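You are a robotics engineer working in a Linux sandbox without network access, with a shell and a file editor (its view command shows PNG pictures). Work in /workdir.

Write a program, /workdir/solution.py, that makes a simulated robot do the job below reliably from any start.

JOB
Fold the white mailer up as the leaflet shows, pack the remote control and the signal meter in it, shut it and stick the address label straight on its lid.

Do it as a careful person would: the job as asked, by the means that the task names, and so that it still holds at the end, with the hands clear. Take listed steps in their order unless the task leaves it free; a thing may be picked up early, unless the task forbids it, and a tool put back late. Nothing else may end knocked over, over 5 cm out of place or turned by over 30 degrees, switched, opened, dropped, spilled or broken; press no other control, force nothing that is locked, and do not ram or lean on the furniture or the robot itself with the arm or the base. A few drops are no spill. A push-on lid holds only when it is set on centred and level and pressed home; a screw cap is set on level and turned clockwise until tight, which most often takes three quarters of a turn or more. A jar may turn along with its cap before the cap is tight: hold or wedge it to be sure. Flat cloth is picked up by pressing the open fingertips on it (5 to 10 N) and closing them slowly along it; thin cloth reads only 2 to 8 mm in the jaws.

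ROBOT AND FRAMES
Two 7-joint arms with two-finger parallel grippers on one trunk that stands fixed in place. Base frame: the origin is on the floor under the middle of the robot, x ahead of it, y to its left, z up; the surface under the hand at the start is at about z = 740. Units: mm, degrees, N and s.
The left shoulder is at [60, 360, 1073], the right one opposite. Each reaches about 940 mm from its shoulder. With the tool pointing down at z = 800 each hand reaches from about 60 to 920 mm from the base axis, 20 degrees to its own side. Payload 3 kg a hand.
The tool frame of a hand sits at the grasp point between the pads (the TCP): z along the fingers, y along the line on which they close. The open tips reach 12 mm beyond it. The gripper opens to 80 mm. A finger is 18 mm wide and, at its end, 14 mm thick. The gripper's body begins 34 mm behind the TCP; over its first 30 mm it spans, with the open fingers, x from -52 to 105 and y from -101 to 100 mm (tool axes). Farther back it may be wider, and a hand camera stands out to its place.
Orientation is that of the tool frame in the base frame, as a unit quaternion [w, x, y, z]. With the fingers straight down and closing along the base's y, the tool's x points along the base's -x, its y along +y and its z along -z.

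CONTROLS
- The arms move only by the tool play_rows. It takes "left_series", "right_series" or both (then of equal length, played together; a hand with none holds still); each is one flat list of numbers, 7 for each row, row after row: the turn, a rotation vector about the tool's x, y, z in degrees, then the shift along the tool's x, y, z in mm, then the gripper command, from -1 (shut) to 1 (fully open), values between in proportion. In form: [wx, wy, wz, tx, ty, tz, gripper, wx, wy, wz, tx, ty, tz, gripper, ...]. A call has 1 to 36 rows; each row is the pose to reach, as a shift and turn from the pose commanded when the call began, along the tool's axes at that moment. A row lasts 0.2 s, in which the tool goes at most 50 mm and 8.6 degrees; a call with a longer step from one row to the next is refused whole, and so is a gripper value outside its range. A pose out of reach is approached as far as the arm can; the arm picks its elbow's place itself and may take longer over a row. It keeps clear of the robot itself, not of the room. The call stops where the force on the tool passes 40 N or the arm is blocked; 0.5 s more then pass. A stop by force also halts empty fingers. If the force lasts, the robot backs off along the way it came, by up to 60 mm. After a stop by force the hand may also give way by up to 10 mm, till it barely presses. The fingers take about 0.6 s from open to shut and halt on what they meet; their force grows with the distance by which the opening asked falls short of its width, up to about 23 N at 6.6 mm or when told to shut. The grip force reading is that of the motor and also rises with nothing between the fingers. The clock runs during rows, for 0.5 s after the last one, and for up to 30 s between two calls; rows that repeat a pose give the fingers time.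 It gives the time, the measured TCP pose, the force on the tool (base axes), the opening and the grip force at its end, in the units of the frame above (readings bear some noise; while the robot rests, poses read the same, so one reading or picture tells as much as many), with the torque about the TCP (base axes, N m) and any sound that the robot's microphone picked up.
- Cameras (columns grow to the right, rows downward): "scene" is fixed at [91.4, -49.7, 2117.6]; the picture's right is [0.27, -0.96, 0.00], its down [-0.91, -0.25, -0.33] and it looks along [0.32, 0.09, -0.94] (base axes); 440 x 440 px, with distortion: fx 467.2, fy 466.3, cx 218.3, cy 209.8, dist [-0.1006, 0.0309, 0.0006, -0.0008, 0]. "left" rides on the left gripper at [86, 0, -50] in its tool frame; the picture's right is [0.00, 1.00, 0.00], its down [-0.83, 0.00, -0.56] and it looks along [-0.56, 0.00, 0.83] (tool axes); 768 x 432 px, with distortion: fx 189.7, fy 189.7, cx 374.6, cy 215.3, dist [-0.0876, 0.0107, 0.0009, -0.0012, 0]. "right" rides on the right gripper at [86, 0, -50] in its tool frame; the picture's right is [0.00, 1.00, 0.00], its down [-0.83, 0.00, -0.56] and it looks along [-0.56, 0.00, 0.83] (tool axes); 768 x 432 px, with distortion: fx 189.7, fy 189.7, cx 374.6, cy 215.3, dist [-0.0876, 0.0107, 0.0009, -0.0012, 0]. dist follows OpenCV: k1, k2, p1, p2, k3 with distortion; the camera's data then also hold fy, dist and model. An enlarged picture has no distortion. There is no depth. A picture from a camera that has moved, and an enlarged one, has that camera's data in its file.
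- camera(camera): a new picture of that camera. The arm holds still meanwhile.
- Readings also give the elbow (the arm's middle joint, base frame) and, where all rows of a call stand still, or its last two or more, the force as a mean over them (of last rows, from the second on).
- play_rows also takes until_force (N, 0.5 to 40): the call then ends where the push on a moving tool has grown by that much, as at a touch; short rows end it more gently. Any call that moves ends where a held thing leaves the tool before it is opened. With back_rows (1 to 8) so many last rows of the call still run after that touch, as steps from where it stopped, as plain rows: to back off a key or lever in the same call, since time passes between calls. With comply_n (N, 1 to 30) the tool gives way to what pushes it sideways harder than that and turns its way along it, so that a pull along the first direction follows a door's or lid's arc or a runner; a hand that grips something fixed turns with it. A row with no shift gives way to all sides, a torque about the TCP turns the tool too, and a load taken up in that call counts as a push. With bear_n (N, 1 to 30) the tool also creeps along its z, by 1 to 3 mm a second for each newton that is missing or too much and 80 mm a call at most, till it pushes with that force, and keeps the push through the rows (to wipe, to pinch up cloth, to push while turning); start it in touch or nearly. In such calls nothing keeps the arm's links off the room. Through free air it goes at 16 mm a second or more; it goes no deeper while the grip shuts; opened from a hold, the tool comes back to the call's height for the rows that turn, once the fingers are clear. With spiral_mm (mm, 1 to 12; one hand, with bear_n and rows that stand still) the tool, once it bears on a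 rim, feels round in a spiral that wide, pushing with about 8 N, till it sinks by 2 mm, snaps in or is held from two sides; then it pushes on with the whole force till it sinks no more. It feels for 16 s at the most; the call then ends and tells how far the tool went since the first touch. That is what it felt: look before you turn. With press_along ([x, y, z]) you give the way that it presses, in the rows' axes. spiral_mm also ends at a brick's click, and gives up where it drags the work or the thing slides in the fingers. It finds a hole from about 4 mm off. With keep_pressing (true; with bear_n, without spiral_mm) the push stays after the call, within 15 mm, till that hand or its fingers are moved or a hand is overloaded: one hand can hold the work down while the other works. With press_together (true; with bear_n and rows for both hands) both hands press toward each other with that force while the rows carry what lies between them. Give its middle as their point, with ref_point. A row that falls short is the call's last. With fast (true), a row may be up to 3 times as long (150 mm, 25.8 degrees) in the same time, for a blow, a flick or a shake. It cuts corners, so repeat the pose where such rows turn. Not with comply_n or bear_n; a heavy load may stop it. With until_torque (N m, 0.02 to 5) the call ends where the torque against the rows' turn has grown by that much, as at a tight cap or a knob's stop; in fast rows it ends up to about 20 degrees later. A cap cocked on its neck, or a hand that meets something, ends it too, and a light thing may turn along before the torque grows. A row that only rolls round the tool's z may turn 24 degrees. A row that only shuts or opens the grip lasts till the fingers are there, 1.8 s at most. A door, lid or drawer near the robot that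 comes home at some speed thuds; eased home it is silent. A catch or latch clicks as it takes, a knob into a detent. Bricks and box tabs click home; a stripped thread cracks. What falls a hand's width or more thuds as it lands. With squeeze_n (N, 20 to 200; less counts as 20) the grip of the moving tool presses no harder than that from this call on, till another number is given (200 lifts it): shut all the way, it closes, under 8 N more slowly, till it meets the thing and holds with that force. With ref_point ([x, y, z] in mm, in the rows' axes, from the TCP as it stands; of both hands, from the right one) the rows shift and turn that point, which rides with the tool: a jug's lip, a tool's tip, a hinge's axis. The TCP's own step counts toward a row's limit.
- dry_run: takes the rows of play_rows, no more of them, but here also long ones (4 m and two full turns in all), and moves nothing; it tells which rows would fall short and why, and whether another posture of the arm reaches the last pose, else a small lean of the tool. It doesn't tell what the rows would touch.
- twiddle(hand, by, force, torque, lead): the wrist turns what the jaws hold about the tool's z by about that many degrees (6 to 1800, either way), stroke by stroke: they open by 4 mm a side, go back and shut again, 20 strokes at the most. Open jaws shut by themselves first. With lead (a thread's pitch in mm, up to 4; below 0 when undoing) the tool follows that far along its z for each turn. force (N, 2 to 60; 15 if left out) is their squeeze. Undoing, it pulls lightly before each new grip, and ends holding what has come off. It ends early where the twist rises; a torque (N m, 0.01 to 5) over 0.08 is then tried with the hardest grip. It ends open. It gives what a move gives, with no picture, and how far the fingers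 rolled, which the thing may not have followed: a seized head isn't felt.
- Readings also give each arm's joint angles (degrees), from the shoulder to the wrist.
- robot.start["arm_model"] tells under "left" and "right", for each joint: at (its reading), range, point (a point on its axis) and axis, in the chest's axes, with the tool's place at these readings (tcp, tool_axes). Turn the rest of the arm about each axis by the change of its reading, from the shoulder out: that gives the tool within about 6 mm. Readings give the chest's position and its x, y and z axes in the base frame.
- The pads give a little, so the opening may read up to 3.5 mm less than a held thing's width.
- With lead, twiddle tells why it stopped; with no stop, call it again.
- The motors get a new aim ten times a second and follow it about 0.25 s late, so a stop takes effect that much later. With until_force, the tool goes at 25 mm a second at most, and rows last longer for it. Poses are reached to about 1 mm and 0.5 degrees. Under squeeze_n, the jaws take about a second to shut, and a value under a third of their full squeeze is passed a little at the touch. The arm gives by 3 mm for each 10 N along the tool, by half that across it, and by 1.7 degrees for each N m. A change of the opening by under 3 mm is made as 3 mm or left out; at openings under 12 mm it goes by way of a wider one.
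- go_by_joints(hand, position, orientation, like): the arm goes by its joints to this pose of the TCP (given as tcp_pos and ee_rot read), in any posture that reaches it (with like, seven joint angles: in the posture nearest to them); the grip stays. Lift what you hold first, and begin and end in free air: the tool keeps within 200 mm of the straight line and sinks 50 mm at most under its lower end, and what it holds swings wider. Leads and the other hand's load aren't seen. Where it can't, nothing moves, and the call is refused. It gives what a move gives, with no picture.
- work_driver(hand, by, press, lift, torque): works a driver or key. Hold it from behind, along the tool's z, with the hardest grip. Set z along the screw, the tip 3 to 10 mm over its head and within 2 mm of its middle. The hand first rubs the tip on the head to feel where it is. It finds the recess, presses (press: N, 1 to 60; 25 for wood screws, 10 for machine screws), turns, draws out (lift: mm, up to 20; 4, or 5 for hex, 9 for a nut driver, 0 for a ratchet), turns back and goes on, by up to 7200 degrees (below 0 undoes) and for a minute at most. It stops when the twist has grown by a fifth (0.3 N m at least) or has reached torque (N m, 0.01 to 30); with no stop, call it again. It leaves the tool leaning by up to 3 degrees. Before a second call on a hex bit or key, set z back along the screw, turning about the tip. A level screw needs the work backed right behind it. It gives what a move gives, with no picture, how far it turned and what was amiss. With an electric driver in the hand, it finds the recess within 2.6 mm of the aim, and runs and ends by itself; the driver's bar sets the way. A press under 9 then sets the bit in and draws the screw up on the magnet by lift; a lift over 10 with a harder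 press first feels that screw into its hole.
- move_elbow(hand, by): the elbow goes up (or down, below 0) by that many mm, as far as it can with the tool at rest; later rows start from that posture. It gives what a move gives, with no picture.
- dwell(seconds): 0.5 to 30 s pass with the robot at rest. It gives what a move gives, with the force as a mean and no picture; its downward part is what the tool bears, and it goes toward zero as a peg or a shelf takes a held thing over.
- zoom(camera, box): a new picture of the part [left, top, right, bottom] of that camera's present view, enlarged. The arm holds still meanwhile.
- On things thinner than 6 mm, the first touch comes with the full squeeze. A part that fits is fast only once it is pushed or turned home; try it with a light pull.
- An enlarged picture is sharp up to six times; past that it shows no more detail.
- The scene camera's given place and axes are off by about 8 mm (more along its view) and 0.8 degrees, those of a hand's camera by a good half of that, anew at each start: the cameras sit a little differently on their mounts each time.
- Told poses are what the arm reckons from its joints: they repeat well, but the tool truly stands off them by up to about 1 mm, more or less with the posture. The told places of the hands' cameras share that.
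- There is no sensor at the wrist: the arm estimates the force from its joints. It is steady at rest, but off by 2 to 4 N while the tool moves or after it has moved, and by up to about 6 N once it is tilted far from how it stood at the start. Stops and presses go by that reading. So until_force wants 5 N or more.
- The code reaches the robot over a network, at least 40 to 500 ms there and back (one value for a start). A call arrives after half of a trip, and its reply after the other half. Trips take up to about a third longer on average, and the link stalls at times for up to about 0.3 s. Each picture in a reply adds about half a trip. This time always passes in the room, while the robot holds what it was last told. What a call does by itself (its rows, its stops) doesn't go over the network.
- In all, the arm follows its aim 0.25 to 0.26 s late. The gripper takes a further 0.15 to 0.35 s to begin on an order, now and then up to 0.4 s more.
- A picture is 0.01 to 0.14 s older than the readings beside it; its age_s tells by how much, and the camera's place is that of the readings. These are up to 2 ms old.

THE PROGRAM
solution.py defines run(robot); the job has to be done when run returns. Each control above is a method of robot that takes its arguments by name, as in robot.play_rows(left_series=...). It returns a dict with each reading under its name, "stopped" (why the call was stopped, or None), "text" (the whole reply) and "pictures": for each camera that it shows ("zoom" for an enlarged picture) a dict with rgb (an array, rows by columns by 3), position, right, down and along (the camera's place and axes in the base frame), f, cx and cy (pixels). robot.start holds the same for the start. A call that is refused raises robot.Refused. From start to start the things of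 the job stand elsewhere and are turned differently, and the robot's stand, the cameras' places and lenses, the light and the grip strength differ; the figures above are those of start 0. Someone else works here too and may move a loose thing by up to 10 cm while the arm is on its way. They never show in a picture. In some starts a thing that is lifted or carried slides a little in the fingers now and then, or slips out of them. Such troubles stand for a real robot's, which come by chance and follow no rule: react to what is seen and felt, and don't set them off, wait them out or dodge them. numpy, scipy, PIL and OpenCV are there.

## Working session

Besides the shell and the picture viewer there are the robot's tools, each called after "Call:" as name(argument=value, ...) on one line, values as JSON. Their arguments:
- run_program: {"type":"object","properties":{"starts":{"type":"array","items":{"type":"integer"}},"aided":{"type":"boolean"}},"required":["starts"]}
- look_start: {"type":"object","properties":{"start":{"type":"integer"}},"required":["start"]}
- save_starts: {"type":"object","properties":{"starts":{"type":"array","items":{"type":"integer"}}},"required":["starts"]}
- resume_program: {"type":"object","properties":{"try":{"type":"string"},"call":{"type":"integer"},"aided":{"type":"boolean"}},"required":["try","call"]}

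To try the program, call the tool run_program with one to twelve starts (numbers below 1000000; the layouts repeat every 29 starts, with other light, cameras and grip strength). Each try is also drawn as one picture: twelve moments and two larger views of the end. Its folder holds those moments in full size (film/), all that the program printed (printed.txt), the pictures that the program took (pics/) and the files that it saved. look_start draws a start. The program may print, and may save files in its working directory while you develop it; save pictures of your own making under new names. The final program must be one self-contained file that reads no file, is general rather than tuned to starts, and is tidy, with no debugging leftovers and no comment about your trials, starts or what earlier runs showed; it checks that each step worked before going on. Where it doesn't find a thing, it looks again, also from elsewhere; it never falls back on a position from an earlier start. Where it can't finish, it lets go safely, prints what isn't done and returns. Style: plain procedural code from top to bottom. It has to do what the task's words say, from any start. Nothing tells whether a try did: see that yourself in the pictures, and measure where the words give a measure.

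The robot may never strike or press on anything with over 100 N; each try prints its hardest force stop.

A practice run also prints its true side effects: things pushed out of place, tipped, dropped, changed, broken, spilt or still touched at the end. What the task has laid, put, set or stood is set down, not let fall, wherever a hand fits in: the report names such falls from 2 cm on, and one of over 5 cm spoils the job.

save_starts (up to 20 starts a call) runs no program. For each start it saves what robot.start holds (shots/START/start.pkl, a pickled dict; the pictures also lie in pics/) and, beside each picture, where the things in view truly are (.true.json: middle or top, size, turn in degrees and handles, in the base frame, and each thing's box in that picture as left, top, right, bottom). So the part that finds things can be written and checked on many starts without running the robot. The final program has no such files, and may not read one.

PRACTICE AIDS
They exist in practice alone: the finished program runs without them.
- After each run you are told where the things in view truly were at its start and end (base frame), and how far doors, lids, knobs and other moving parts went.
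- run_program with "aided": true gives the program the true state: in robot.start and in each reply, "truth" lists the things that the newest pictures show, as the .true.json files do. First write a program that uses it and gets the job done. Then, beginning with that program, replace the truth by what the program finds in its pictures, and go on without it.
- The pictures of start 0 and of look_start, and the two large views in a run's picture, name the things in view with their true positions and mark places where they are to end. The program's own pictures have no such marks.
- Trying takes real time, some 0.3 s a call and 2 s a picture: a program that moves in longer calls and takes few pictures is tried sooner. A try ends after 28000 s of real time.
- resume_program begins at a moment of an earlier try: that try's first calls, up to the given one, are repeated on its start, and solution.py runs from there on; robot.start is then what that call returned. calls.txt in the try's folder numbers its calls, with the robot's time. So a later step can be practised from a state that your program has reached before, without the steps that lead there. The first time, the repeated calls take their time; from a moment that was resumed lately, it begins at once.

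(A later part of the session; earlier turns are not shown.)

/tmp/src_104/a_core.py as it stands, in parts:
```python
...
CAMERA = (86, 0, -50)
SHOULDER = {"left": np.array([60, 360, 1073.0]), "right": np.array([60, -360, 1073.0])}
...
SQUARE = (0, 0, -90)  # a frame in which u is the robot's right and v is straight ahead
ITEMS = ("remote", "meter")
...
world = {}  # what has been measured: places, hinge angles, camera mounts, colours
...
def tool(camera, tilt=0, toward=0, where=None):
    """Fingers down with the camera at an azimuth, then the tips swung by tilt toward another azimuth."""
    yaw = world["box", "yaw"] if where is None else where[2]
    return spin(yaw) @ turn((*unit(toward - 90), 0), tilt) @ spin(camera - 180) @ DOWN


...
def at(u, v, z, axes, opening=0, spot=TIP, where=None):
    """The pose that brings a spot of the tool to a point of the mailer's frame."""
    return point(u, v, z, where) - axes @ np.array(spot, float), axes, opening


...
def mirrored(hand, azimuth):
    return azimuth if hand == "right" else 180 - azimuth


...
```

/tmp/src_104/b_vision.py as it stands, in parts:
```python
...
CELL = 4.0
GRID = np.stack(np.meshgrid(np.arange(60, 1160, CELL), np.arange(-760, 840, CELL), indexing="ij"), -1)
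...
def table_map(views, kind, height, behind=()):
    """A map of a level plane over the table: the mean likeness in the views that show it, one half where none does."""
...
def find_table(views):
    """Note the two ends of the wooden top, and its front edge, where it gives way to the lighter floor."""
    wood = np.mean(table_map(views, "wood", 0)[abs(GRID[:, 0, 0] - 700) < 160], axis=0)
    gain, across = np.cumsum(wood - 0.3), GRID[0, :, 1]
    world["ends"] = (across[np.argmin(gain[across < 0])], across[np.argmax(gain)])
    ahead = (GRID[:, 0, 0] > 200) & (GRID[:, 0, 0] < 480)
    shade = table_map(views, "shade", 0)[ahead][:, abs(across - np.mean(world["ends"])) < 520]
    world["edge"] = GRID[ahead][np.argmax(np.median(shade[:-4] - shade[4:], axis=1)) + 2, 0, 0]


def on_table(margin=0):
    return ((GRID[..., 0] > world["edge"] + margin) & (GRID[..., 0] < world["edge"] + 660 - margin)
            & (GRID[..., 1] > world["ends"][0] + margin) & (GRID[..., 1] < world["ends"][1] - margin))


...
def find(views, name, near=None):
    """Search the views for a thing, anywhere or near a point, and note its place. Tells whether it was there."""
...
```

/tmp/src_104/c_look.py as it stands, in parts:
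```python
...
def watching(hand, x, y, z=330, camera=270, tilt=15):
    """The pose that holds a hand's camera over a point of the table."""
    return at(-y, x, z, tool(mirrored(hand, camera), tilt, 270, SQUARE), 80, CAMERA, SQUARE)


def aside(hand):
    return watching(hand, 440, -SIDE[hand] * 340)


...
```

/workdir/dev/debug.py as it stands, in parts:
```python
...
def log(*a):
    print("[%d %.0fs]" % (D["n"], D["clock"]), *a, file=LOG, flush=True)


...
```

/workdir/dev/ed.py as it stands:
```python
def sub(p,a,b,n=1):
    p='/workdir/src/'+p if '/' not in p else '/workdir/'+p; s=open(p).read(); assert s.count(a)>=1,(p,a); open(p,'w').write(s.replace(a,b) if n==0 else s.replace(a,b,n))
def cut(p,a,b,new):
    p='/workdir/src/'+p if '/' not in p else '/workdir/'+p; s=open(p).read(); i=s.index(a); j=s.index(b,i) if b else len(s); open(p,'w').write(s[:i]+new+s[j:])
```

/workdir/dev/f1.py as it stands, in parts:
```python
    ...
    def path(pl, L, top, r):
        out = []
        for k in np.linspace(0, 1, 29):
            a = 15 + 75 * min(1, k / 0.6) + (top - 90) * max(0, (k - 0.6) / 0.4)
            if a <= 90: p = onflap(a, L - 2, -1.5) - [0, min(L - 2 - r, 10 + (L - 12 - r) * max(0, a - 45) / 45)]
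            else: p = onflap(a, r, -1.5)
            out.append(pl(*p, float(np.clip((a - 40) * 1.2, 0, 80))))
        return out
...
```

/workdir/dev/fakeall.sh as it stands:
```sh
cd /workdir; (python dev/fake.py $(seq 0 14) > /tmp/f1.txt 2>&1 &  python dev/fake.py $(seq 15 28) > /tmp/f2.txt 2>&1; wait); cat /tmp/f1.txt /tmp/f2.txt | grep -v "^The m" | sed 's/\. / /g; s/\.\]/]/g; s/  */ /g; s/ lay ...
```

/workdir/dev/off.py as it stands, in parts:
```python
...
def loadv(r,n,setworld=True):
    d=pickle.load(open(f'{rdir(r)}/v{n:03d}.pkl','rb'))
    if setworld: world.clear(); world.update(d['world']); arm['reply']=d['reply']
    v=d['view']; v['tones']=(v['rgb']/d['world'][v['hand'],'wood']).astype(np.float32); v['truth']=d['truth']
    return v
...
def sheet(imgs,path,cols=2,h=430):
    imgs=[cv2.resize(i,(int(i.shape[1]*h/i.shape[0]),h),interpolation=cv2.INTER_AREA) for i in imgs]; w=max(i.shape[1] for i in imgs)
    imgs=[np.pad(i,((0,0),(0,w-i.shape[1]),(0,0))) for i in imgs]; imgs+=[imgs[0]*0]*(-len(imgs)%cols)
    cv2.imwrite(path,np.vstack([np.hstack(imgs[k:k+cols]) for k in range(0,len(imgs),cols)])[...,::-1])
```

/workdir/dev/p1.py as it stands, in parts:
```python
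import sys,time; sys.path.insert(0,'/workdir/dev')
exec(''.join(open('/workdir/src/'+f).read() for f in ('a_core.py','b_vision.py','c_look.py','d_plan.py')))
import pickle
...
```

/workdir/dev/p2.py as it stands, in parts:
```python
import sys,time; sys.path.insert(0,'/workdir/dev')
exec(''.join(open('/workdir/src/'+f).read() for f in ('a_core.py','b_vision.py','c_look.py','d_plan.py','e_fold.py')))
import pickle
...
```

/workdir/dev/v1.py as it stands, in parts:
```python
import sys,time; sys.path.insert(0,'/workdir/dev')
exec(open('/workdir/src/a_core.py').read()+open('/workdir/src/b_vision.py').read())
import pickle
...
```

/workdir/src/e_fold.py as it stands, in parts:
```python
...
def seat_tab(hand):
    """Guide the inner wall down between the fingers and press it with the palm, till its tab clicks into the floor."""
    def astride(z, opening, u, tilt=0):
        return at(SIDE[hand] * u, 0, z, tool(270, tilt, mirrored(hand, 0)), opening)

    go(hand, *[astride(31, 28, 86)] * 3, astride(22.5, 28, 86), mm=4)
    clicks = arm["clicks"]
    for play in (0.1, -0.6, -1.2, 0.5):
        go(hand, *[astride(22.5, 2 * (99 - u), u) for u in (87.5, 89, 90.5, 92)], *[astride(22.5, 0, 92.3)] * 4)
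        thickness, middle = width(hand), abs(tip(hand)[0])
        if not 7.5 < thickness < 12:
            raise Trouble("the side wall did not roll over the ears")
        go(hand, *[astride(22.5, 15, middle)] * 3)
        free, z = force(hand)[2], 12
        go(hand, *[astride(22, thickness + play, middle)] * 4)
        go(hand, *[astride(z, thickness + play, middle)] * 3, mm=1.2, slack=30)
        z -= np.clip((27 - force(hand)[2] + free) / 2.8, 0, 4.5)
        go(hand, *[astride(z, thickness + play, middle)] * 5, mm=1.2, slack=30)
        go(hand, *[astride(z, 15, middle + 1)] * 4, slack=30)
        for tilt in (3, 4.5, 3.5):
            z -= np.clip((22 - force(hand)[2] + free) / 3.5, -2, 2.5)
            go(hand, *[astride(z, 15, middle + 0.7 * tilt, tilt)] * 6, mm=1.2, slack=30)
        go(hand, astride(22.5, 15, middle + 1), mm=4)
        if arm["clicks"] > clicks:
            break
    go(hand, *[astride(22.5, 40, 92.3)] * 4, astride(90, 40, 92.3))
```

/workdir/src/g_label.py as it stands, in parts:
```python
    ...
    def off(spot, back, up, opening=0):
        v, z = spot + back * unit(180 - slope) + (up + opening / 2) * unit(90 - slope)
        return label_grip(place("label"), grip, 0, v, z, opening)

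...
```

```bash
cd /workdir && cat > /tmp/t.py <<'E'
exec(open('/workdir/dev/off.py').read())
import os
import matplotlib
E
python -c "import matplotlib" 2>&1 | tail -1
cat > /tmp/t.py <<'E'
exec(open('/workdir/dev/off.py').read())
import os
rows=[]
seen=set()
imgs={}
for d in sorted(glob.glob('/workdir/runs/*_start*'),reverse=True):
    s=d.split('start')[1]
    if s in seen or not os.path.exists(d+'/v002.pkl') or not os.path.exists(d+'/v003.pkl'): continue
    seen.add(s)
    r=os.path.basename(d)
    views=[loadv(r,2),loadv(r,3)]
    find_table(views)
    across=GRID[0,:,1]
    ahead = (GRID[:, 0, 0] > 200) & (GRID[:, 0, 0] < 480)
    full=table_map(views, "shade", 0)
    shade = full[ahead][:, abs(across - np.mean(world["ends"])) < 520]
    prof=np.median(shade[:-4] - shade[4:], axis=1)
    k=np.argmax(prof); rest=prof[abs(np.arange(len(prof))-k)>5].max()
    rows.append((int(s)%29,int(s),'edge %d ends %s peak %.3f next %.3f'%(world['edge'],np.array(world['ends']),prof[k],rest)))
    if s in('95','8','86','26'): imgs[s]=np.uint8(np.dstack([np.clip(full*500,0,255)]*3))
for x in sorted(rows): print(*x)
sheet(list(imgs.values()),'/tmp/m.png'); print(list(imgs))
E
python /tmp/t.py
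```

```text
ModuleNotFoundError: No module named 'matplotlib'
0 0 edge 344 ends [-532.  672.] peak 0.079 next 0.028
1 1 edge 240 ends [-640.  580.] peak 0.084 next 0.034
1 59 edge 244 ends [-636.  564.] peak 0.259 next 0.054
2 2 edge 392 ends [-480.  724.] peak 0.114 next 0.014
3 3 edge 388 ends [-536.  664.] peak 0.134 next 0.013
3 90 edge 388 ends [-528.  688.] peak 0.095 next 0.015
4 4 edge 292 ends [-680.  536.] peak 0.040 next 0.026
5 5 edge 288 ends [-640.  592.] peak 0.080 next 0.023
6 6 edge 248 ends [-560.  672.] peak 0.079 next 0.021
6 64 edge 240 ends [-524.  664.] peak 0.065 next 0.023
7 7 edge 336 ends [-592.  636.] peak 0.057 next 0.026
8 8 edge 236 ends [-628.  576.] peak 0.044 next 0.027
8 95 edge 412 ends [-628.  588.] peak 0.032 next 0.029
9 9 edge 288 ends [-588.  624.] peak 0.046 next 0.025
10 10 edge 396 ends [-480.  720.] peak 0.091 next 0.020
11 11 edge 388 ends [-484.  732.] peak 0.104 next 0.014
12 12 edge 292 ends [-576.  616.] peak 0.040 next 0.025
12 99 edge 292 ends [-600.  616.] peak 0.045 next 0.028
13 13 edge 244 ends [-580.  624.] peak 0.121 next 0.029
13 71 edge 240 ends [-584.  616.] peak 0.128 next 0.020
14 14 edge 236 ends [-684.  528.] peak 0.118 next 0.025
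15 15 edge 240 ends [-664.  524.] peak 0.041 next 0.022
15 73 edge 240 ends [-676.  516.] peak 0.159 next 0.028
16 16 edge 340 ends [-632.  568.] peak 0.027 next 0.024
16 103 edge 340 ends [-632.  568.] peak 0.060 next 0.023
17 17 edge 340 ends [-624.  568.] peak 0.036 next 0.027
18 18 edge 232 ends [-580.  628.] peak 0.101 next 0.028
19 19 edge 248 ends [-632.  572.] peak 0.114 next 0.023
20 20 edge 244 ends [-532.  672.] peak 0.252 next 0.026
20 78 edge 244 ends [-536.  672.] peak 0.070 next 0.021
21 21 edge 348 ends [-588.  616.] peak 0.093 next 0.019
22 22 edge 228 ends [-700.  544.] peak 0.072 next 0.024
23 23 edge 248 ends [-580.  612.] peak 0.137 next 0.023
24 24 edge 344 ends [-528.  680.] peak 0.060 next 0.019
25 25 edge 236 ends [-592.  632.] peak 0.081 next 0.026
26 26 edge 240 ends [-580.  640.] peak 0.194 next 0.035
27 27 edge 288 ends [-584.  624.] peak 0.165 next 0.027
28 28 edge 340 ends [-584.  620.] peak 0.090 next 0.024
28 86 edge 340 ends [-584.  636.] peak 0.023 next 0.018
['95', '86', '8', '26']
```

View /tmp/m.png

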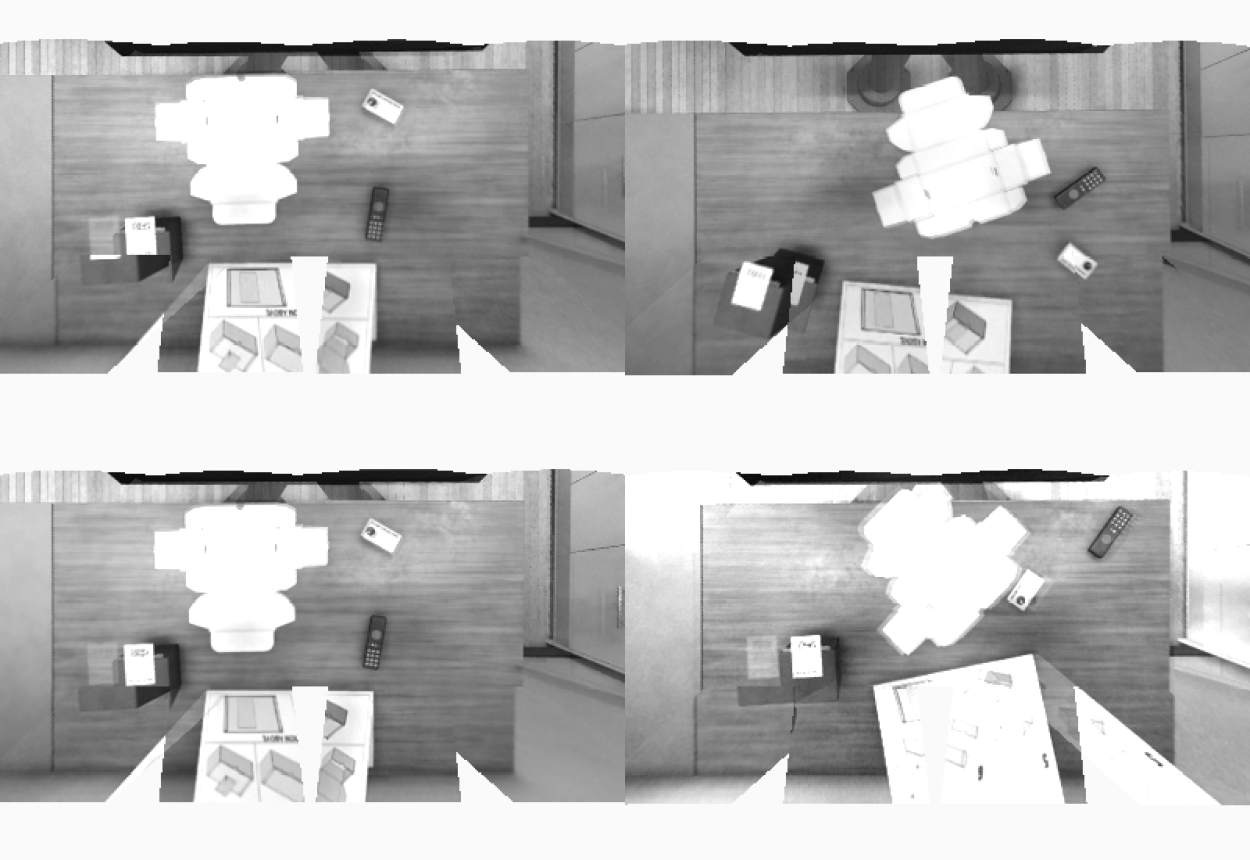

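```bash
cd /workdir && cat > /tmp/t.py <<'E'
exec(open('/workdir/dev/off.py').read())
import os
_l=likeness
def likeness(tones,kind):
    if kind=='pink':
        red, green, blue = np.moveaxis(tones + 0.02, -1, 0)
        return np.clip(0.5+np.log(red/green),0,1)
    return _l(tones,kind)
rows=[]
seen=set()
for d in sorted(glob.glob('/workdir/runs/*_start*'),reverse=True):
    s=d.split('start')[1]
    if s in seen or not os.path.exists(d+'/v002.pkl') or not os.path.exists(d+'/v003.pkl'): continue
    seen.add(s)
    r=os.path.basename(d)
    views=[loadv(r,2),loadv(r,3)]
    find_table(views)
    across=GRID[0,:,1]
    ahead = (GRID[:, 0, 0] > 190) & (GRID[:, 0, 0] < 480)
    xs=GRID[ahead][:,0,0]
    cols=(abs(across - np.mean(world["ends"])) < 560)&(abs(across)>250)
    shade=np.log(table_map(views, "shade", 0))
    gx,gy=[abs(g)[ahead][:,cols] for g in np.gradient(shade)]
    grain=np.mean(np.clip(gy,0,0.05)-np.clip(gx,0,0.05),axis=1)
    g2=np.mean(gy>gx,axis=1)
    step=np.median(-np.gradient(shade)[0][ahead][:,cols],axis=1)
    pink=np.median(table_map(views,'pink',0)[ahead][:,cols],axis=1)-0.5
    e=world['edge'] if s!='95' else 236
    f=xs<e-10; t=xs>e+10
    k=np.argmax(step); rest=step[abs(np.arange(len(step))-k)>5].max()
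    tot=np.cumsum(g2-0.45)+20*step
    rows.append((int(s)%29,int(s),'edge %d | g2 %.2f(%.2f) %.2f(%.2f) -> %d | pink %.3f %.3f| step %d %.3f %.3f | tot %d'%(e,g2[f].mean(),g2[f].min(),g2[t].mean(),g2[t].max(),xs[np.argmax(np.cumsum(g2-0.45))]-e,pink[f].mean(),pink[t].mean(),xs[k]-e,step[k],rest,xs[np.argmax(tot)]-e)))
for x in sorted(rows): print(*x)
E
python /tmp/t.py
```

```text
0 0 edge 344 | g2 0.58(0.16) 0.34(0.48) -> -8 | pink -0.122 -0.072| step 4 0.126 0.029 | tot 4
1 1 edge 240 | g2 0.53(0.21) 0.27(0.57) -> -8 | pink -0.115 -0.105| step 8 0.094 0.050 | tot 8
1 59 edge 244 | g2 0.55(0.25) 0.27(0.47) -> -12 | pink -0.185 -0.137| step -4 0.192 0.036 | tot -4
2 2 edge 392 | g2 0.60(0.25) 0.29(0.41) -> -8 | pink -0.051 -0.047| step 4 0.103 0.021 | tot 4
3 3 edge 388 | g2 0.58(0.21) 0.38(0.52) -> -8 | pink -0.106 -0.055| step -4 0.083 0.025 | tot -4
3 90 edge 388 | g2 0.63(0.21) 0.30(0.50) -> 0 | pink -0.028 -0.048| step 8 0.100 0.029 | tot 4
4 4 edge 292 | g2 0.60(0.18) 0.26(0.44) -> -8 | pink -0.072 -0.071| step 4 0.103 0.042 | tot 4
5 5 edge 288 | g2 0.59(0.19) 0.30(0.47) -> -8 | pink -0.138 -0.106| step 0 0.125 0.030 | tot 0
6 6 edge 248 | g2 0.48(0.24) 0.27(0.44) -> -12 | pink -0.074 -0.065| step -8 0.115 0.036 | tot -8
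6 64 edge 240 | g2 0.51(0.23) 0.29(0.48) -> 0 | pink -0.024 -0.057| step 4 0.099 0.028 | tot 4
7 7 edge 336 | g2 0.62(0.22) 0.30(0.49) -> -4 | pink -0.063 -0.067| step 4 0.101 0.027 | tot 4
8 8 edge 236 | g2 0.53(0.19) 0.27(0.53) -> -4 | pink -0.054 -0.076| step 4 0.057 0.038 | tot 0
8 95 edge 236 | g2 0.54(0.25) 0.28(0.49) -> -8 | pink -0.035 -0.063| step 240 0.046 0.039 | tot -4
9 9 edge 288 | g2 0.59(0.22) 0.26(0.45) -> -8 | pink -0.070 -0.073| step 4 0.061 0.034 | tot 4
10 10 edge 396 | g2 0.59(0.24) 0.34(0.49) -> -8 | pink -0.044 -0.045| step 4 0.070 0.023 | tot 4
11 11 edge 388 | g2 0.61(0.22) 0.25(0.40) -> -4 | pink -0.043 -0.040| step 4 0.126 0.028 | tot 4
12 12 edge 292 | g2 0.61(0.21) 0.27(0.43) -> -4 | pink -0.070 -0.074| step 4 0.117 0.036 | tot 4
12 99 edge 292 | g2 0.60(0.23) 0.28(0.39) -> 0 | pink -0.055 -0.082| step 4 0.101 0.028 | tot 4
13 13 edge 244 | g2 0.52(0.23) 0.37(0.55) -> -12 | pink -0.102 -0.087| step -8 0.104 0.043 | tot -8
13 71 edge 240 | g2 0.53(0.28) 0.34(0.55) -> -12 | pink -0.123 -0.101| step 8 0.134 0.029 | tot 8
14 14 edge 236 | g2 0.55(0.25) 0.32(0.57) -> 0 | pink -0.083 -0.092| step 4 0.167 0.037 | tot 4
15 15 edge 240 | g2 0.53(0.24) 0.30(0.48) -> -4 | pink -0.093 -0.089| step 12 0.078 0.038 | tot 12
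15 73 edge 240 | g2 0.54(0.23) 0.32(0.46) -> -4 | pink -0.165 -0.100| step 4 0.259 0.041 | tot 4
16 16 edge 340 | g2 0.63(0.18) 0.32(0.47) -> -4 | pink -0.044 -0.064| step 4 0.106 0.027 | tot 4
16 103 edge 340 | g2 0.65(0.18) 0.28(0.51) -> -4 | pink -0.097 -0.086| step 4 0.173 0.030 | tot 4
17 17 edge 340 | g2 0.61(0.22) 0.27(0.42) -> -4 | pink -0.052 -0.070| step 4 0.082 0.027 | tot 4
18 18 edge 232 | g2 0.56(0.23) 0.30(0.48) -> -4 | pink -0.085 -0.076| step 4 0.137 0.029 | tot 4
19 19 edge 248 | g2 0.51(0.25) 0.24(0.39) -> -8 | pink -0.131 -0.094| step -4 0.123 0.024 | tot -4
20 20 edge 244 | g2 0.47(0.20) 0.33(0.45) -> -8 | pink -0.102 -0.084| step 4 0.280 0.032 | tot 4
20 78 edge 244 | g2 0.49(0.19) 0.29(0.44) -> -8 | pink -0.031 -0.054| step 0 0.111 0.040 | tot 0
21 21 edge 348 | g2 0.59(0.24) 0.30(0.42) -> -16 | pink -0.105 -0.061| step -8 0.037 0.028 | tot -8
22 22 edge 228 | g2 0.51(0.44) 0.32(0.46) -> -4 | pink -0.058 -0.075| step 0 0.111 0.030 | tot 0
23 23 edge 248 | g2 0.51(0.21) 0.36(0.54) -> -4 | pink -0.108 -0.113| step 4 0.180 0.031 | tot 4
24 24 edge 344 | g2 0.59(0.19) 0.27(0.42) -> 0 | pink -0.037 -0.049| step 4 0.121 0.024 | tot 4
25 25 edge 236 | g2 0.53(0.19) 0.31(0.47) -> -4 | pink -0.056 -0.079| step 4 0.136 0.039 | tot 4
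26 26 edge 240 | g2 0.55(0.23) 0.32(0.54) -> -12 | pink -0.119 -0.108| step -4 0.146 0.049 | tot -4
27 27 edge 288 | g2 0.61(0.19) 0.26(0.47) -> -4 | pink -0.175 -0.094| step 4 0.236 0.035 | tot 4
28 28 edge 340 | g2 0.63(0.22) 0.25(0.38) -> -4 | pink -0.080 -0.063| step 4 0.135 0.032 | tot 4
28 86 edge 340 | g2 0.61(0.21) 0.24(0.34) -> -8 | pink -0.032 -0.049| step 4 0.044 0.027 | tot -4
```

```bash
cd /workdir && python - <<'E'
exec(open('dev/ed.py').read())
sub('e_fold.py','for play in (0.1, -0.6, -1.2, 0.5):','for play in (-0.5, -1.2, 0.1, -0.9):')
cut('b_vision.py','    ahead = (GRID[:, 0, 0] > 200)','\n\ndef on_table','''    ahead = (GRID[:, 0, 0] > 190) & (GRID[:, 0, 0] < 480)
    beside = (abs(across - np.mean(world["ends"])) < 560) & (abs(across) > 250)
    outward, sideways = (slope[ahead][:, beside] for slope in np.gradient(np.log(table_map(views, "shade", 0))))
    planks = np.mean(abs(sideways) > abs(outward), axis=1)
    world["edge"] = GRID[ahead][np.argmax(np.cumsum(planks - 0.43) - 20 * np.median(outward, axis=1)), 0, 0] - CELL / 2
''')
sub('b_vision.py','where it gives way to the lighter floor."""','where it meets a lighter floor with a crosswise grain."""')
cut('c_look.py','''    """The pose that holds a hand's camera over a point of the table."""''','\n\ndef aside','''    """The pose that holds a hand's camera over a point of the table, or as near to it as the arm reaches."""
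    position, axes, opening = at(-y, x, z, tool(mirrored(hand, camera), tilt, 270, SQUARE), 80, CAMERA, SQUARE)
    wrist = (position - 210 * axes[:, 2] - SHOULDER[hand]) * (1, 1, 0)
    return position - wrist * max(0, 1 - 750 / np.linalg.norm(wrist)), axes, opening
''')
E
cat > /tmp/t.py <<'E'
exec(open('/workdir/dev/off.py').read())
import os
rows=[];seen=set()
for d in sorted(glob.glob('/workdir/runs/*_start*'),reverse=True):
    s=d.split('start')[1]
    if s in seen or not os.path.exists(d+'/v002.pkl') or not os.path.exists(d+'/v003.pkl'): continue
    seen.add(s); r=os.path.basename(d)
    views=[loadv(r,2),loadv(r,3)]
    find_table(views)
    o=''
    for n in ("box", "leaflet", "label", *ITEMS):
        ok=find(views,n); o+=' %s %.2f%s'%(n[:3],world[n,'score'],'' if ok else '!!')
    rows.append((int(s)%29,int(s),int(world['edge']),o))
for x in sorted(rows): print(*x)
views=[loadv('107_start95',n) for n in (2,3,5,6,8,9)]
for k in (4,6): find_table(views[:k]); print(world['edge'])
E
python /tmp/t.py; cat src/d_plan.py
```

```text
0 0 346  box 0.82 lea 0.97 lab 1.82 rem 0.66 met 0.46
1 1 246  box 0.73 lea 1.06 lab 1.86 rem 0.54 met 0.42
1 59 238  box 0.81 lea 1.11 lab 1.86 rem 0.68 met 0.42
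2 2 394  box 0.86 lea 0.93 lab 1.86 rem 0.59 met 0.51
3 3 382  box 0.86 lea 0.97 lab 1.83 rem 0.50 met 0.44
3 90 390  box 0.83 lea 1.00 lab 1.87 rem 0.62 met 0.44
4 4 294  box 0.82 lea 0.94 lab 1.70 rem 0.70 met 0.49
5 5 286  box 0.74 lea 0.98 lab 1.71 rem 0.66 met 0.52
6 6 238  box 0.78 lea 0.94 lab 1.74 rem 0.56 met 0.46
6 64 242  box 0.80 lea 0.99 lab 1.84 rem 0.51 met 0.48
7 7 338  box 0.79 lea 0.95 lab 1.79 rem 0.65 met 0.38
8 8 234  box 0.89 lea 1.03 lab 1.92 rem 0.52 met 0.38
8 95 230  box 0.86 lea 1.01 lab 1.90 rem 0.55 met 0.36
9 9 290  box 0.88 lea 0.93 lab 1.85 rem 0.64 met 0.48
10 10 398  box 0.76 lea 0.95 lab 1.82 rem 0.51 met 0.41
11 11 390  box 0.86 lea 0.81 lab 1.81 rem 0.71 met 0.54
12 12 294  box 0.86 lea 0.91 lab 1.81 rem 0.66 met 0.52
12 99 294  box 0.82 lea 0.90 lab 1.82 rem 0.64 met 0.53
13 13 234  box 0.79 lea 1.03 lab 1.78 rem 0.66 met 0.50
13 71 246  box 0.82 lea 1.04 lab 1.56 rem 0.64 met 0.55
14 14 238  box 0.79 lea 1.08 lab 1.74 rem 0.62 met 0.49
15 15 250  box 0.88 lea 0.98 lab 1.73 rem 0.48 met 0.45
15 73 242  box 0.84 lea 1.01 lab 1.73 rem 0.67 met 0.52
16 16 342  box 0.81 lea 0.98 lab 1.87 rem 0.58 met 0.42
16 103 342  box 0.83 lea 0.96 lab 1.88 rem 0.59 met 0.48
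17 17 342  box 0.83 lea 0.97 lab 1.49 rem 0.45 met 0.48
18 18 234  box 0.87 lea 1.08 lab 1.85 rem 0.59 met 0.50
19 19 242  box 0.75 lea 1.05 lab 1.73 rem 0.58 met 0.38
20 20 246  box 0.81 lea 0.97 lab 1.80 rem 0.71 met 0.39
20 78 242  box 0.86 lea 1.01 lab 1.80 rem 0.65 met 0.44
21 21 338  box 0.84 lea 0.96 lab 1.83 rem 0.52 met 0.41
22 22 226  box 0.70 lea 1.02 lab 1.67 rem 0.56 met 0.52
23 23 250  box 0.83 lea 1.03 lab 1.59 rem 0.62 met 0.47
24 24 346  box 0.88 lea 0.93 lab 1.87 rem 0.60 met 0.50
25 25 238  box 0.83 lea 1.07 lab 1.84 rem 0.58 met 0.46
26 26 234  box 0.78 lea 1.11 lab 1.84 rem 0.70 met 0.34
27 27 290  box 0.83 lea 0.95 lab 1.75 rem 0.64 met 0.49
28 28 342  box 0.85 lea 0.96 lab 1.85 rem 0.55 met 0.39
28 86 334  box 0.85 lea 0.95 lab 1.78 rem 0.54 met 0.46
230.0
234.0


# ---------------------------------------------------------------- room to work

# The room that the card and the hands take in each stage: rectangles of the mailer's frame and their lowest height.
SIDES = (rectangle(-222, 222, -55, 55), 0)
FLAT = [SIDES, (rectangle(-140, 140, -60, 200), 0), (rectangle(-80, 80, 200, 265), 0)]
ROLLING = [SIDES, (rectangle(-100, 100, 0, 180), 45), (rectangle(0, 256, -45, -15), 0),
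           (rectangle(0, 343, -63, 23), 46), (rectangle(-200, 255, -160, 80), 57)]
ZONES = {
    "front": FLAT + [(rectangle(-140, 140, -140, 0), 0), (rectangle(-160, 160, -230, 230), 25)],
    "flaps": FLAT + [(rectangle(-175, 175, 155, 185), 0), (rectangle(0, 110, 180, 374), 31),
                     (rectangle(0, 150, 180, 285), 31), (rectangle(-260, 260, 60, 222), 46)],
    "ears": [SIDES, (rectangle(-140, 140, -60, 212), 0), (rectangle(-80, 80, 212, 236), 40),
             (rectangle(-286, 286, -104, 104), 48), (rectangle(-245, 245, -195, 195), 70)],
    "right": ROLLING,
    "left": [(outline * (-1, 1), z) for outline, z in ROLLING],
    "packing": [(rectangle(-125, 125, -160, 190), 5)],
    "lid": [(rectangle(-115, 115, -200, 300), 5), (rectangle(-130, 130, -270, 360), 70)],
}
# How near to the robot the mailer may lie in each stage, for the sake of the elbows.
NEAREST = {"front": 380, "flaps": 312, "ears": 420, "right": 400, "left": 400, "packing": 390, "lid": 400}
LEFT_FROM = 44  # where the mailer lies farther left than this, the left hand works on its far end

CORNERS = np.array([(1, -1), (1, 1), (-1, 1), (-1, -1)])
PLAY = (5, 5, 1.5)  # by which the flat blank lags behind the fingers that slide it

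# Points on the body of a hand, its camera and its wrist, in the tool's frame.
HAND = np.array([(x, y, z) for x in (-31, 31) for y in range(-102, 103, 17) for z in (-34, -100)]
                + [(x, y, -160) for x in (-45, 45) for y in (-45, 45)]
                + [(-52, 17, -46), (-52, -17, -46), (68, 0, -57), (86, 12, -45), (86, -12, -45),
                   (105, 15, -58), (105, -15, -58)], float)


def heights(names, margin=10):
    """How high some things stand over each cell of the map, with a margin round them."""
    top = np.full(GRID.shape[:2], -1.0)
    for name in names:
        if name == "box":
            for panel, plate in plates("box").items():
                points = corners({panel: plate})
                hull = cv2.convexHull(np.float32(points[:, :2]))[:, 0]
                top = np.maximum(top, np.where(covered([hull], (0, 0, 0), 6), points[:, 2].max() - TABLE + 1, -1))
            continue
        height = SIZES[name][3] + 5
        if name == "leaflet":
            height = np.clip(((GRID - place(name)[:2]) @ unit(world[name, "yaw"] + 90) + margin) * 1.4, 3, 275)
        top = np.maximum(top, np.where(covered([footprint(name)], place(name), margin), height, -1))
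    return top


def under(image, points):
    """The values of a map under points (x, y)."""
    column, row = np.moveaxis(np.round(cells(points)).astype(int), -1, 0)
    return image[np.clip(row, 0, image.shape[0] - 1), np.clip(column, 0, image.shape[1] - 1)]


def hand_points(axes, opening):
    """Points on a hand and its fingertips, from the TCP, along the base's axes."""
    fingers = [(x, y * (opening / 2 + 13), 12) for x in (-9, 9) for y in (-1, 1)]
    return np.vstack([HAND, fingers]) @ axes.T


def intrusion(top, pose):
    """How deep a hand would be in the things on a map of heights; 0 where it is clear of them."""
    points = pose[0] + hand_points(*pose[1:])
    return max(0, np.max(under(top, points) + TABLE - points[:, 2]))


def within_reach(hand, pose):
    distance = np.linalg.norm((pose[0] - SHOULDER[hand])[:2])
    return 305 < distance < 785 and -195 < natural_joints(hand, *pose[:2])[6] < 105


def wrist_roll(hand, pose):
    """How far the last joint has to turn from where the hand is to a pose."""
    return abs(natural_joints(hand, *pose[:2])[6] - natural_joints(hand, *arm[hand][:2])[6])


def filled(zone):
    """Points (u, v, z) that fill a zone."""
    blocks = []
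    for outline, z in zone:
        (u0, v0), (u1, v1) = outline.min(axis=0), outline.max(axis=0)
        grid = np.meshgrid(np.linspace(u0, u1, int((u1 - u0) / 25) + 2), np.linspace(v0, v1, int((v1 - v0) / 25) + 2), [z])
        blocks.append(np.stack(grid, -1).reshape(-1, 3))
    return np.vstack(blocks)


def loose_items():
    return [name for name in ITEMS if name not in world["packed"]]


def spread_over(outline, places):
    """An outline laid at each of many places."""
    places = np.array(places)
    cosine, sine = unit(places[:, 2])[..., None]
    u, v = outline[:, :2].T
    return places[:, None, :2] + np.stack([cosine * u - sine * v, sine * u + cosine * v], -1)


def crowding(stage, places, margin):
    """A cost for each of some places: what would be in the way there in a stage, or how it is too near the robot."""
    points = filled(ZONES[stage])
    spots = spread_over(points, places)
    if stage == "flaps":
        spots = np.where(places[:, 1, None, None] > LEFT_FROM, spread_over(points * (-1, 1, 1), places), spots)
    depths = [np.maximum(0, (under(heights(names, margin), spots) - points[:, 2]).max(axis=1))
              for names in (("label", "leaflet"), *zip(loose_items()))]
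    nearest = max(world["edge"] + (110 if stage == "lid" else 62), NEAREST[stage] - 6) + margin
    cost = 15 * depths[0] + sum(20 * (depth > 0) for depth in depths[1:]) + 25 * np.maximum(0, nearest - places[:, 0])
    if stage == "ears":
        for hand in HANDS:
            hinges = spread_over(np.array([(SIDE[hand] * 92, 51)]), places)[:, 0]
            cost += 10 * np.maximum(0, 452 + margin - np.linalg.norm(hinges - SHOULDER[hand][:2], axis=1))
    if stage == "lid":
        cost += 3 * np.maximum(0, 190 - np.linalg.norm(places[:, :2] - laid((0, -140), place("label")), axis=1))
    return cost


def work_place(stage, start, facing):
    """A place for a stage with the mailer turned about as facing, fit for later stages if may be; or the start."""
    grid = np.meshgrid(np.arange(310, 640, 8), np.arange(-160, 260, 8), facing + np.array([-10, 0, 10]))
    places = np.vstack([np.stack(grid, -1).reshape(-1, 3), start])
    cost = (3 * abs(wrap(places[:, 2] - facing)) + 0.25 * abs(places[:, 0] - 450) + 0.003 * (places[:, 1] - 20) ** 2
            + 0.05 * np.linalg.norm(places[:, :2] - start[:2], axis=1))
    cost[:-1] += crowding(stage, places[:-1], 12) + 60
    cost[-1] += crowding(stage, places[-1:], 5)[0] + 100 * max(0, abs(wrap(start[2] - facing)) - 13)
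    if np.argmin(cost) == len(cost) - 1:
        return start
    later = list(ZONES)[list(ZONES).index(stage) + 1:-2]
    suits = np.cumprod([crowding(name, places[:-1], 12) <= 40 for name in later], axis=0)
    return places[np.argmin(cost[:-1] - 25 * np.sum(suits, axis=0))]


def between(start, goal, about=(0, 0)):
    """Places at small steps from one to another, with a point of the mailer going in a straight line."""
    first, last = laid(about, start), laid(about, goal)
    count = int(max(np.linalg.norm(last - first) / 12, abs(goal[2] - start[2]) / 3)) + 1
    yaws = np.linspace(start[2], goal[2], count + 1)[1:]
    middles = np.linspace(first, last, count + 1)[1:]
    return [np.array([*(middle - np.array(about) @ np.array([unit(yaw), unit(yaw + 90)])), yaw])
            for middle, yaw in zip(middles, yaws)]


def stances():
    """For each hand and each side for its camera, the cells of the map on which its shut fingers can stand."""
    top, found = heights(("label", "leaflet"), 18), {}
    for hand in HANDS:
        distance = np.linalg.norm(GRID - SHOULDER[hand][:2], axis=-1)
        for camera in (270, 315, 0, 240, 45):
            free = (distance > 278) & (distance < 785) & (GRID[..., 0] > 230)
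            for x, y, z in hand_points(tool(mirrored(hand, camera), where=SQUARE), 0):
                free &= np.roll(top, (-round(x / CELL), -round(y / CELL)), (0, 1)) <= z + 12
            found[hand, camera] = free
    return found


def strokes(path, stands):
    """Split a path into stretches, each made with the fingers in two opposite corners: (grips, places) each."""
    spots = spread_over(CORNERS * (154, 68), path)
    found, first = [], 0
    while first < len(path) - 1:
        options = []
        for right, left in zip(range(4), (2, 3, 0, 1)):
            apart = spots[first:, left, 1] - spots[first:, right, 1]
            grips, length = {}, len(path)
            for hand, corner in (("right", right), ("left", left)):
                runs = {camera: np.append(under(free, spots[first:, corner]) & (apart > -20), False).argmin()
                        for (owner, camera), free in stands.items() if owner == hand}
                camera = max(runs, key=runs.get)
                grips[hand] = (CORNERS[corner], tool(mirrored(hand, camera), where=SQUARE))
                length = min(length, runs[camera])
            options.append((length, apart[:length + 1].min(), grips))
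        length, _, grips = max(options, key=lambda option: option[:2])
        if length < 2:
            return None
        found.append((grips, path[first:first + length]))
        first += length - 1
    return found


def plan_slide(start, goal):
    """Strokes that take the flat blank clear of things: slide it to a free spot, turn it there, slide it on."""
    middle = (0, 45)
    outline = np.vstack([rim(panel, 14)[0] for panel in BLANK if np.ptp(panel, axis=0).min() > 14])
    gaps = [cv2.distanceTransform(np.uint8(~covered([footprint(name)], place(name))), cv2.DIST_L2, 5) * CELL
            for name in ("label", "leaflet", *loose_items())]
    gaps[1] = np.minimum(gaps[1], np.maximum(GRID[..., 0] - 180, 0))
    short, paths = wrap(goal[2] - start[2]), []
    for swing in (short, short - np.sign(short) * 360)[:1 + (abs(short) > 120)]:
        end = np.array([*goal[:2], start[2] + swing])
        paths.append([start] + between(start, end, middle))
        for x in np.arange(max(world["edge"] + 110, 380), world["leaflet", "x"] - 180, 25):
            for y in range(-100, 230, 30):
                first, second = (np.array([*((x, y) - laid(middle, (0, 0, yaw))), yaw]) for yaw in (start[2], end[2]))
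                paths.append([start] + between(start, first) + between(first, second, middle) + between(second, end))
    best, stands = (np.inf, None), stances()
    for path in paths:
        spots = spread_over(outline, path[1:])
        room = [under(gap, spots).min(axis=1) for gap in gaps]
        cost = (len(path) + sum(np.sum(np.maximum(0, 16 - gap) ** 2) / 8 for gap in room[:2])
                + sum(25 * (gap.min() < 10) for gap in room[2:]))
        if cost < best[0] and (plan := strokes(path, stands)):
            best = min(best, (cost + 10 * len(plan), plan), key=lambda option: option[0])
    if best[1] is None:
        raise Trouble("the blank cannot be taken hold of")
    return best[1]


def room_taken(stage, where, path):
    """The cells that have to be free of loose things for a stage and for the way to it."""
    taken = covered([outline for outline, z in ZONES[stage] if z < 25], where, 4)
    fingers = [rectangle(139, 174, 52, 88) * corner for corner in CORNERS if world["front"] < 60]
    for step in path:
        taken |= covered(plan_view() + fingers, step, 6)
    return taken
```

```bash
cd /workdir && bash dev/fakeall.sh 2>&1 | tail -8; python mk.py joints=1; rm -rf runs/0[0-8]*/pics runs/0[0-8]*/film
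```

```text
11 t=971 [470 184 -100] [470 80 -100] ROLLl=[ 470 80 -100] right (36, 0, -1)=2 [518 168 0] right (45, 0, 1)=2 press_label:arms=6
```

Call:
run_program(starts=[95,99,116,118,120,121,125,126,127,130], aided=true)

```text
start 95: the program ran to its end; ended at 1321 s after 592 calls; force stops 1, the hardest at 40 N; side effects: none; picture: runs/108_start95/film.png
truly, at the start (base frame, mm): white mailer middle [366.0, -142.0, 741.0], turned -89.0 degrees; remote control middle [603.0, 197.0, 748.0], turned 171.0 degrees; white mailer inside top [370.0, -142.0, 743.0], turned -89.0 degrees; signal meter middle [340.0, 211.0, 748.0], turned -119.0 degrees; address label middle [622.0, -359.0, 815.0], turned -86.0 degrees; white mailer right lid wing middle [528.0, -245.0, 741.0], turned to 0.0 degrees (shut 90.0, open 0.0); white mailer right back ear middle [447.0, -255.0, 741.0], turned to 0.0 degrees (shut 90.0, open 0.0); white mailer lid middle [526.0, -139.0, 741.0], turned to -0.0 degrees (shut 90.0, open 0.0); white mailer back wall middle [447.0, -140.0, 741.0], turned to -0.0 degrees (shut 90.0, open 0.0); label feeder middle [663.0, -356.0, 777.0], turned -86.0 degrees; white mailer tuck flap middle [602.0, -137.0, 741.0], turned to -0.0 degrees (shut 90.0, open 0.0); white mailer right outer wall middle [368.0, -267.0, 741.0], turned to -0.0 degrees (shut 90.0, open 0.0); white mailer right wall top middle [369.0, -300.0, 741.0], turned to -0.0 degrees (shut 90.0, open 0.0); white mailer right inner wall middle [369.0, -332.0, 741.0], turned to -0.0 degrees (shut 90.0, open 0.0); white mailer left lid wing middle [524.0, -33.0, 741.0], turned to 0.0 degrees (shut 90.0, open 0.0); white mailer right front ear middle [288.0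, -258.0, 741.0], turned to -0.0 degrees (shut 90.0, open 0.0)
truly, at the end (base frame, mm): signal meter middle [448.0, 5.0, 767.0], turned -3.0 degrees; address label middle [472.0, 3.0, 800.0], turned 0.0 degrees; white mailer lid middle [449.0, 4.0, 798.0], turned to 91.5 degrees (shut 90.0, open 0.0); white mailer back wall middle [449.0, 55.0, 771.0], turned to 91.1 degrees (shut 90.0, open 0.0); white mailer right wall top middle [542.0, 3.0, 800.0], turned to 92.4 degrees (shut 90.0, open 0.0); white mailer front wall middle [449.0, -48.0, 771.0], turned to 89.3 degrees (shut 90.0, open 0.0); white mailer tuck flap middle [449.0, -45.0, 770.0], turned to 88.0 degrees (shut 90.0, open 0.0); white mailer right front ear middle [542.0, -26.0, 770.0], turned to 89.4 degrees (shut 90.0, open 0.0); white mailer right lid wing middle [534.0, 4.0, 777.0], turned to 90.0 degrees (shut 90.0, open 0.0); white mailer right inner wall middle [538.0, 3.0, 772.0], turned to 86.9 degrees (shut 90.0, open 0.0); white mailer left wall top middle [357.0, 4.0, 800.0], turned to 92.8 degrees (shut 90.0, open 0.0); white mailer right outer wall middle [545.0, 3.0, 771.0], turned to 89.5 degrees (shut 90.0, open 0.0); white mailer left lid wing middle [365.0, 5.0, 777.0], turned to 90.4 degrees (shut 90.0, open 0.0); white mailer left front ear middle [356.0, -25.0, 770.0], turned to 89.4 degrees (shut 90.0, open 0.0); white mailer left inner wall middle [360.0, 4.0, 772.0], turned to 86.5 degrees (shut 90.0, open 0.0); white mailer left outer wall middle [353.0, 4.0, 771.0], turned to 89.5 degrees (shut 90.0, open 0.0)
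truly, parts that move: white mailer right lid wing turns from 90 (shut) to 0 (open) degrees: 0 at the start, 0 to 152.3 on the way, 90 at the end; white mailer right back ear turns from 90 (shut) to 0 (open) degrees: 0 at the start, -41.8 to 147.8 on the way, 89.5 at the end; white mailer lid turns from 90 (shut) to 0 (open) degrees: -0 at the start, -140 to 91.5 on the way, 91.5 at the end; white mailer back wall turns from 90 (shut) to 0 (open) degrees: -0 at the start, -0 to 150.2 on the way, 91.1 at the end; white mailer tuck flap turns from 90 (shut) to 0 (open) degrees: -0 at the start, -0 to 114.8 on the way, 88 at the end; white mailer right outer wall turns from 90 (shut) to 0 (open) degrees: -0 at the start, -0.7 to 90.5 on the way, 89.5 at the end; white mailer right wall top turns from 90 (shut) to 0 (open) degrees: -0 at the start, -0.4 to 92.7 on the way, 92.4 at the end; white mailer right inner wall turns from 90 (shut) to 0 (open) degrees: -0 at the start, -0 to 111.8 on the way, 86.9 at the end
Trouble: a finger came down on something by the remote
Trouble: a move was stopped: stopped in row 3 (left hand): the force on the tool passed its limit at 40 N (the readings are from after the stop); the commanded pose is now the measured one
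The mailer is folded, packed, shut and labelled.
step 14 calls 592 t 1319.2

start 99: the program ran to its end; ended at 1288 s after 625 calls; force stops 2, the hardest at 62 N; side effects: none; picture: runs/108_start99/film.png
truly, at the start (base frame, mm): white mailer middle [474.0, 94.0, 741.0], turned 128.0 degrees; remote control middle [476.0, 346.0, 748.0], turned 66.0 degrees; white mailer inside top [471.0, 91.0, 743.0], turned 128.0 degrees; signal meter middle [656.0, 240.0, 748.0], turned 19.0 degrees; address label middle [574.0, -310.0, 815.0], turned -95.0 degrees; label feeder middle [615.0, -314.0, 777.0], turned -95.0 degrees; white mailer left inner wall middle [591.0, -57.0, 741.0], turned to -0.0 degrees (shut 90.0, open 0.0); white mailer left wall top middle [571.0, -32.0, 741.0], turned to -0.0 degrees (shut 90.0, open 0.0); white mailer right front ear middle [466.0, 233.0, 741.0], turned to -0.0 degrees (shut 90.0, open 0.0); white mailer left outer wall middle [551.0, -6.0, 741.0], turned to -0.0 degrees (shut 90.0, open 0.0); white mailer front wall middle [538.0, 143.0, 741.0], turned to 0.0 degrees (shut 90.0, open 0.0); white mailer left back ear middle [481.0, -46.0, 741.0], turned to 0.0 degrees (shut 90.0, open 0.0); leaflet middle [866.0, 10.0, 873.0], turned -92.0 degrees; white mailer left front ear middle [607.0, 51.0, 741.0], turned to -0.0 degrees (shut 90.0, open 0.0); white mailer right outer wall middle [397.0, 193.0, 741.0], turned to -0.0 degrees (shut 90.0, open 0.0); white mailer right wall top middle [377.0, 219.0, 741.0], turned to -0.0 degrees (shut 90.0, open 0.0)
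truly, at the end (base frame, mm): signal meter middle [447.0, 32.0, 767.0], turned -179.0 degrees; address label middle [469.0, 28.0, 800.0], turned 2.0 degrees; white mailer lid middle [446.0, 28.0, 798.0], turned to 91.5 degrees (shut 90.0, open 0.0); white mailer back wall middle [446.0, 78.0, 771.0], turned to 91.1 degrees (shut 90.0, open 0.0); white mailer right wall top middle [539.0, 28.0, 800.0], turned to 90.7 degrees (shut 90.0, open 0.0); white mailer front wall middle [446.0, -25.0, 771.0], turned to 89.3 degrees (shut 90.0, open 0.0); white mailer tuck flap middle [446.0, -22.0, 770.0], turned to 88.1 degrees (shut 90.0, open 0.0); white mailer right lid wing middle [531.0, 29.0, 777.0], turned to 89.6 degrees (shut 90.0, open 0.0); white mailer right inner wall middle [535.0, 28.0, 772.0], turned to 88.6 degrees (shut 90.0, open 0.0); white mailer right outer wall middle [542.0, 28.0, 771.0], turned to 89.5 degrees (shut 90.0, open 0.0); white mailer left wall top middle [353.0, 27.0, 800.0], turned to 93.8 degrees (shut 90.0, open 0.0); white mailer left front ear middle [354.0, -3.0, 770.0], turned to 89.4 degrees (shut 90.0, open 0.0); white mailer left back ear middle [353.0, 55.0, 769.0], turned to 89.5 degrees (shut 90.0, open 0.0); white mailer left lid wing middle [361.0, 28.0, 777.0], turned to 89.3 degrees (shut 90.0, open 0.0); white mailer left inner wall middle [357.0, 27.0, 771.0], turned to 85.5 degrees (shut 90.0, open 0.0); white mailer left outer wall middle [350.0, 27.0, 771.0], turned to 89.6 degrees (shut 90.0, open 0.0)
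truly, parts that move: white mailer left inner wall turns from 90 (shut) to 0 (open) degrees: -0 at the start, -0 to 109.9 on the way, 85.5 at the end; white mailer left wall top turns from 90 (shut) to 0 (open) degrees: -0 at the start, -0.4 to 98.4 on the way, 93.8 at the end; white mailer right front ear turns from 90 (shut) to 0 (open) degrees: -0 at the start, -29.5 to 144.3 on the way, 89.4 at the end; white mailer left outer wall turns from 90 (shut) to 0 (open) degrees: -0 at the start, -0.8 to 90.4 on the way, 89.6 at the end; white mailer front wall turns from 90 (shut) to 0 (open) degrees: 0 at the start, -0.1 to 149 on the way, 89.3 at the end; white mailer left back ear turns from 90 (shut) to 0 (open) degrees: 0 at the start, -38.1 to 148.2 on the way, 89.5 at the end; white mailer left front ear turns from 90 (shut) to 0 (open) degrees: -0 at the start, -29.5 to 143.5 on the way, 89.4 at the end; white mailer right outer wall turns from 90 (shut) to 0 (open) degrees: -0 at the start, -0.3 to 90.5 on the way, 89.5 at the end
Trouble: a move was stopped: stopped in row 11 (left hand): the force on the tool passed its limit at 44 N (the readings are from after the stop); the commanded pose is now the measured one
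Trouble: a move was stopped: stopped in row 3 (right hand): the force on the tool passed its limit at 62 N (the readings are from after the stop); the commanded pose is now the measured one
The mailer is folded, packed, shut and labelled.
step 14 calls 625 t 1286.8

start 116: the program ran to its end; ended at 589 s after 306 calls; force stops 5, the hardest at 60 N; side effects: mailer front is still touched; mailer right side is still touched; mailer right inner is still touched; picture: runs/108_start116/film.png
truly, at the start (base frame, mm): white mailer middle [458.0, -12.0, 741.0], turned -79.0 degrees; remote control middle [485.0, 488.0, 748.0], turned -155.0 degrees; white mailer inside top [462.0, -11.0, 743.0], turned -79.0 degrees; signal meter middle [632.0, 238.0, 748.0], turned -94.0 degrees; address label middle [621.0, -303.0, 815.0], turned -112.0 degrees; white mailer right wall top middle [489.0, -167.0, 741.0], turned to -0.0 degrees (shut 90.0, open 0.0); white mailer right outer wall middle [482.0, -135.0, 741.0], turned to -0.0 degrees (shut 90.0, open 0.0); white mailer right inner wall middle [495.0, -198.0, 741.0], turned to -0.0 degrees (shut 90.0, open 0.0); white mailer right back ear middle [558.0, -109.0, 741.0], turned to 0.0 degrees (shut 90.0, open 0.0); white mailer left inner wall middle [422.0, 175.0, 741.0], turned to -0.0 degrees (shut 90.0, open 0.0); white mailer left wall top middle [428.0, 144.0, 741.0], turned to -0.0 degrees (shut 90.0, open 0.0); white mailer left back ear middle [514.0, 116.0, 741.0], turned to 0.0 degrees (shut 90.0, open 0.0); white mailer left outer wall middle [434.0, 112.0, 741.0], turned to -0.0 degrees (shut 90.0, open 0.0); white mailer right front ear middle [402.0, -140.0, 741.0], turned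 to -0.0 degrees (shut 90.0, open 0.0); white mailer right lid wing middle [636.0, -85.0, 741.0], turned to 0.0 degrees (shut 90.0, open 0.0); white mailer left lid wing middle [596.0, 123.0, 741.0], turned to 0.0 degrees (shut 90.0, open 0.0)
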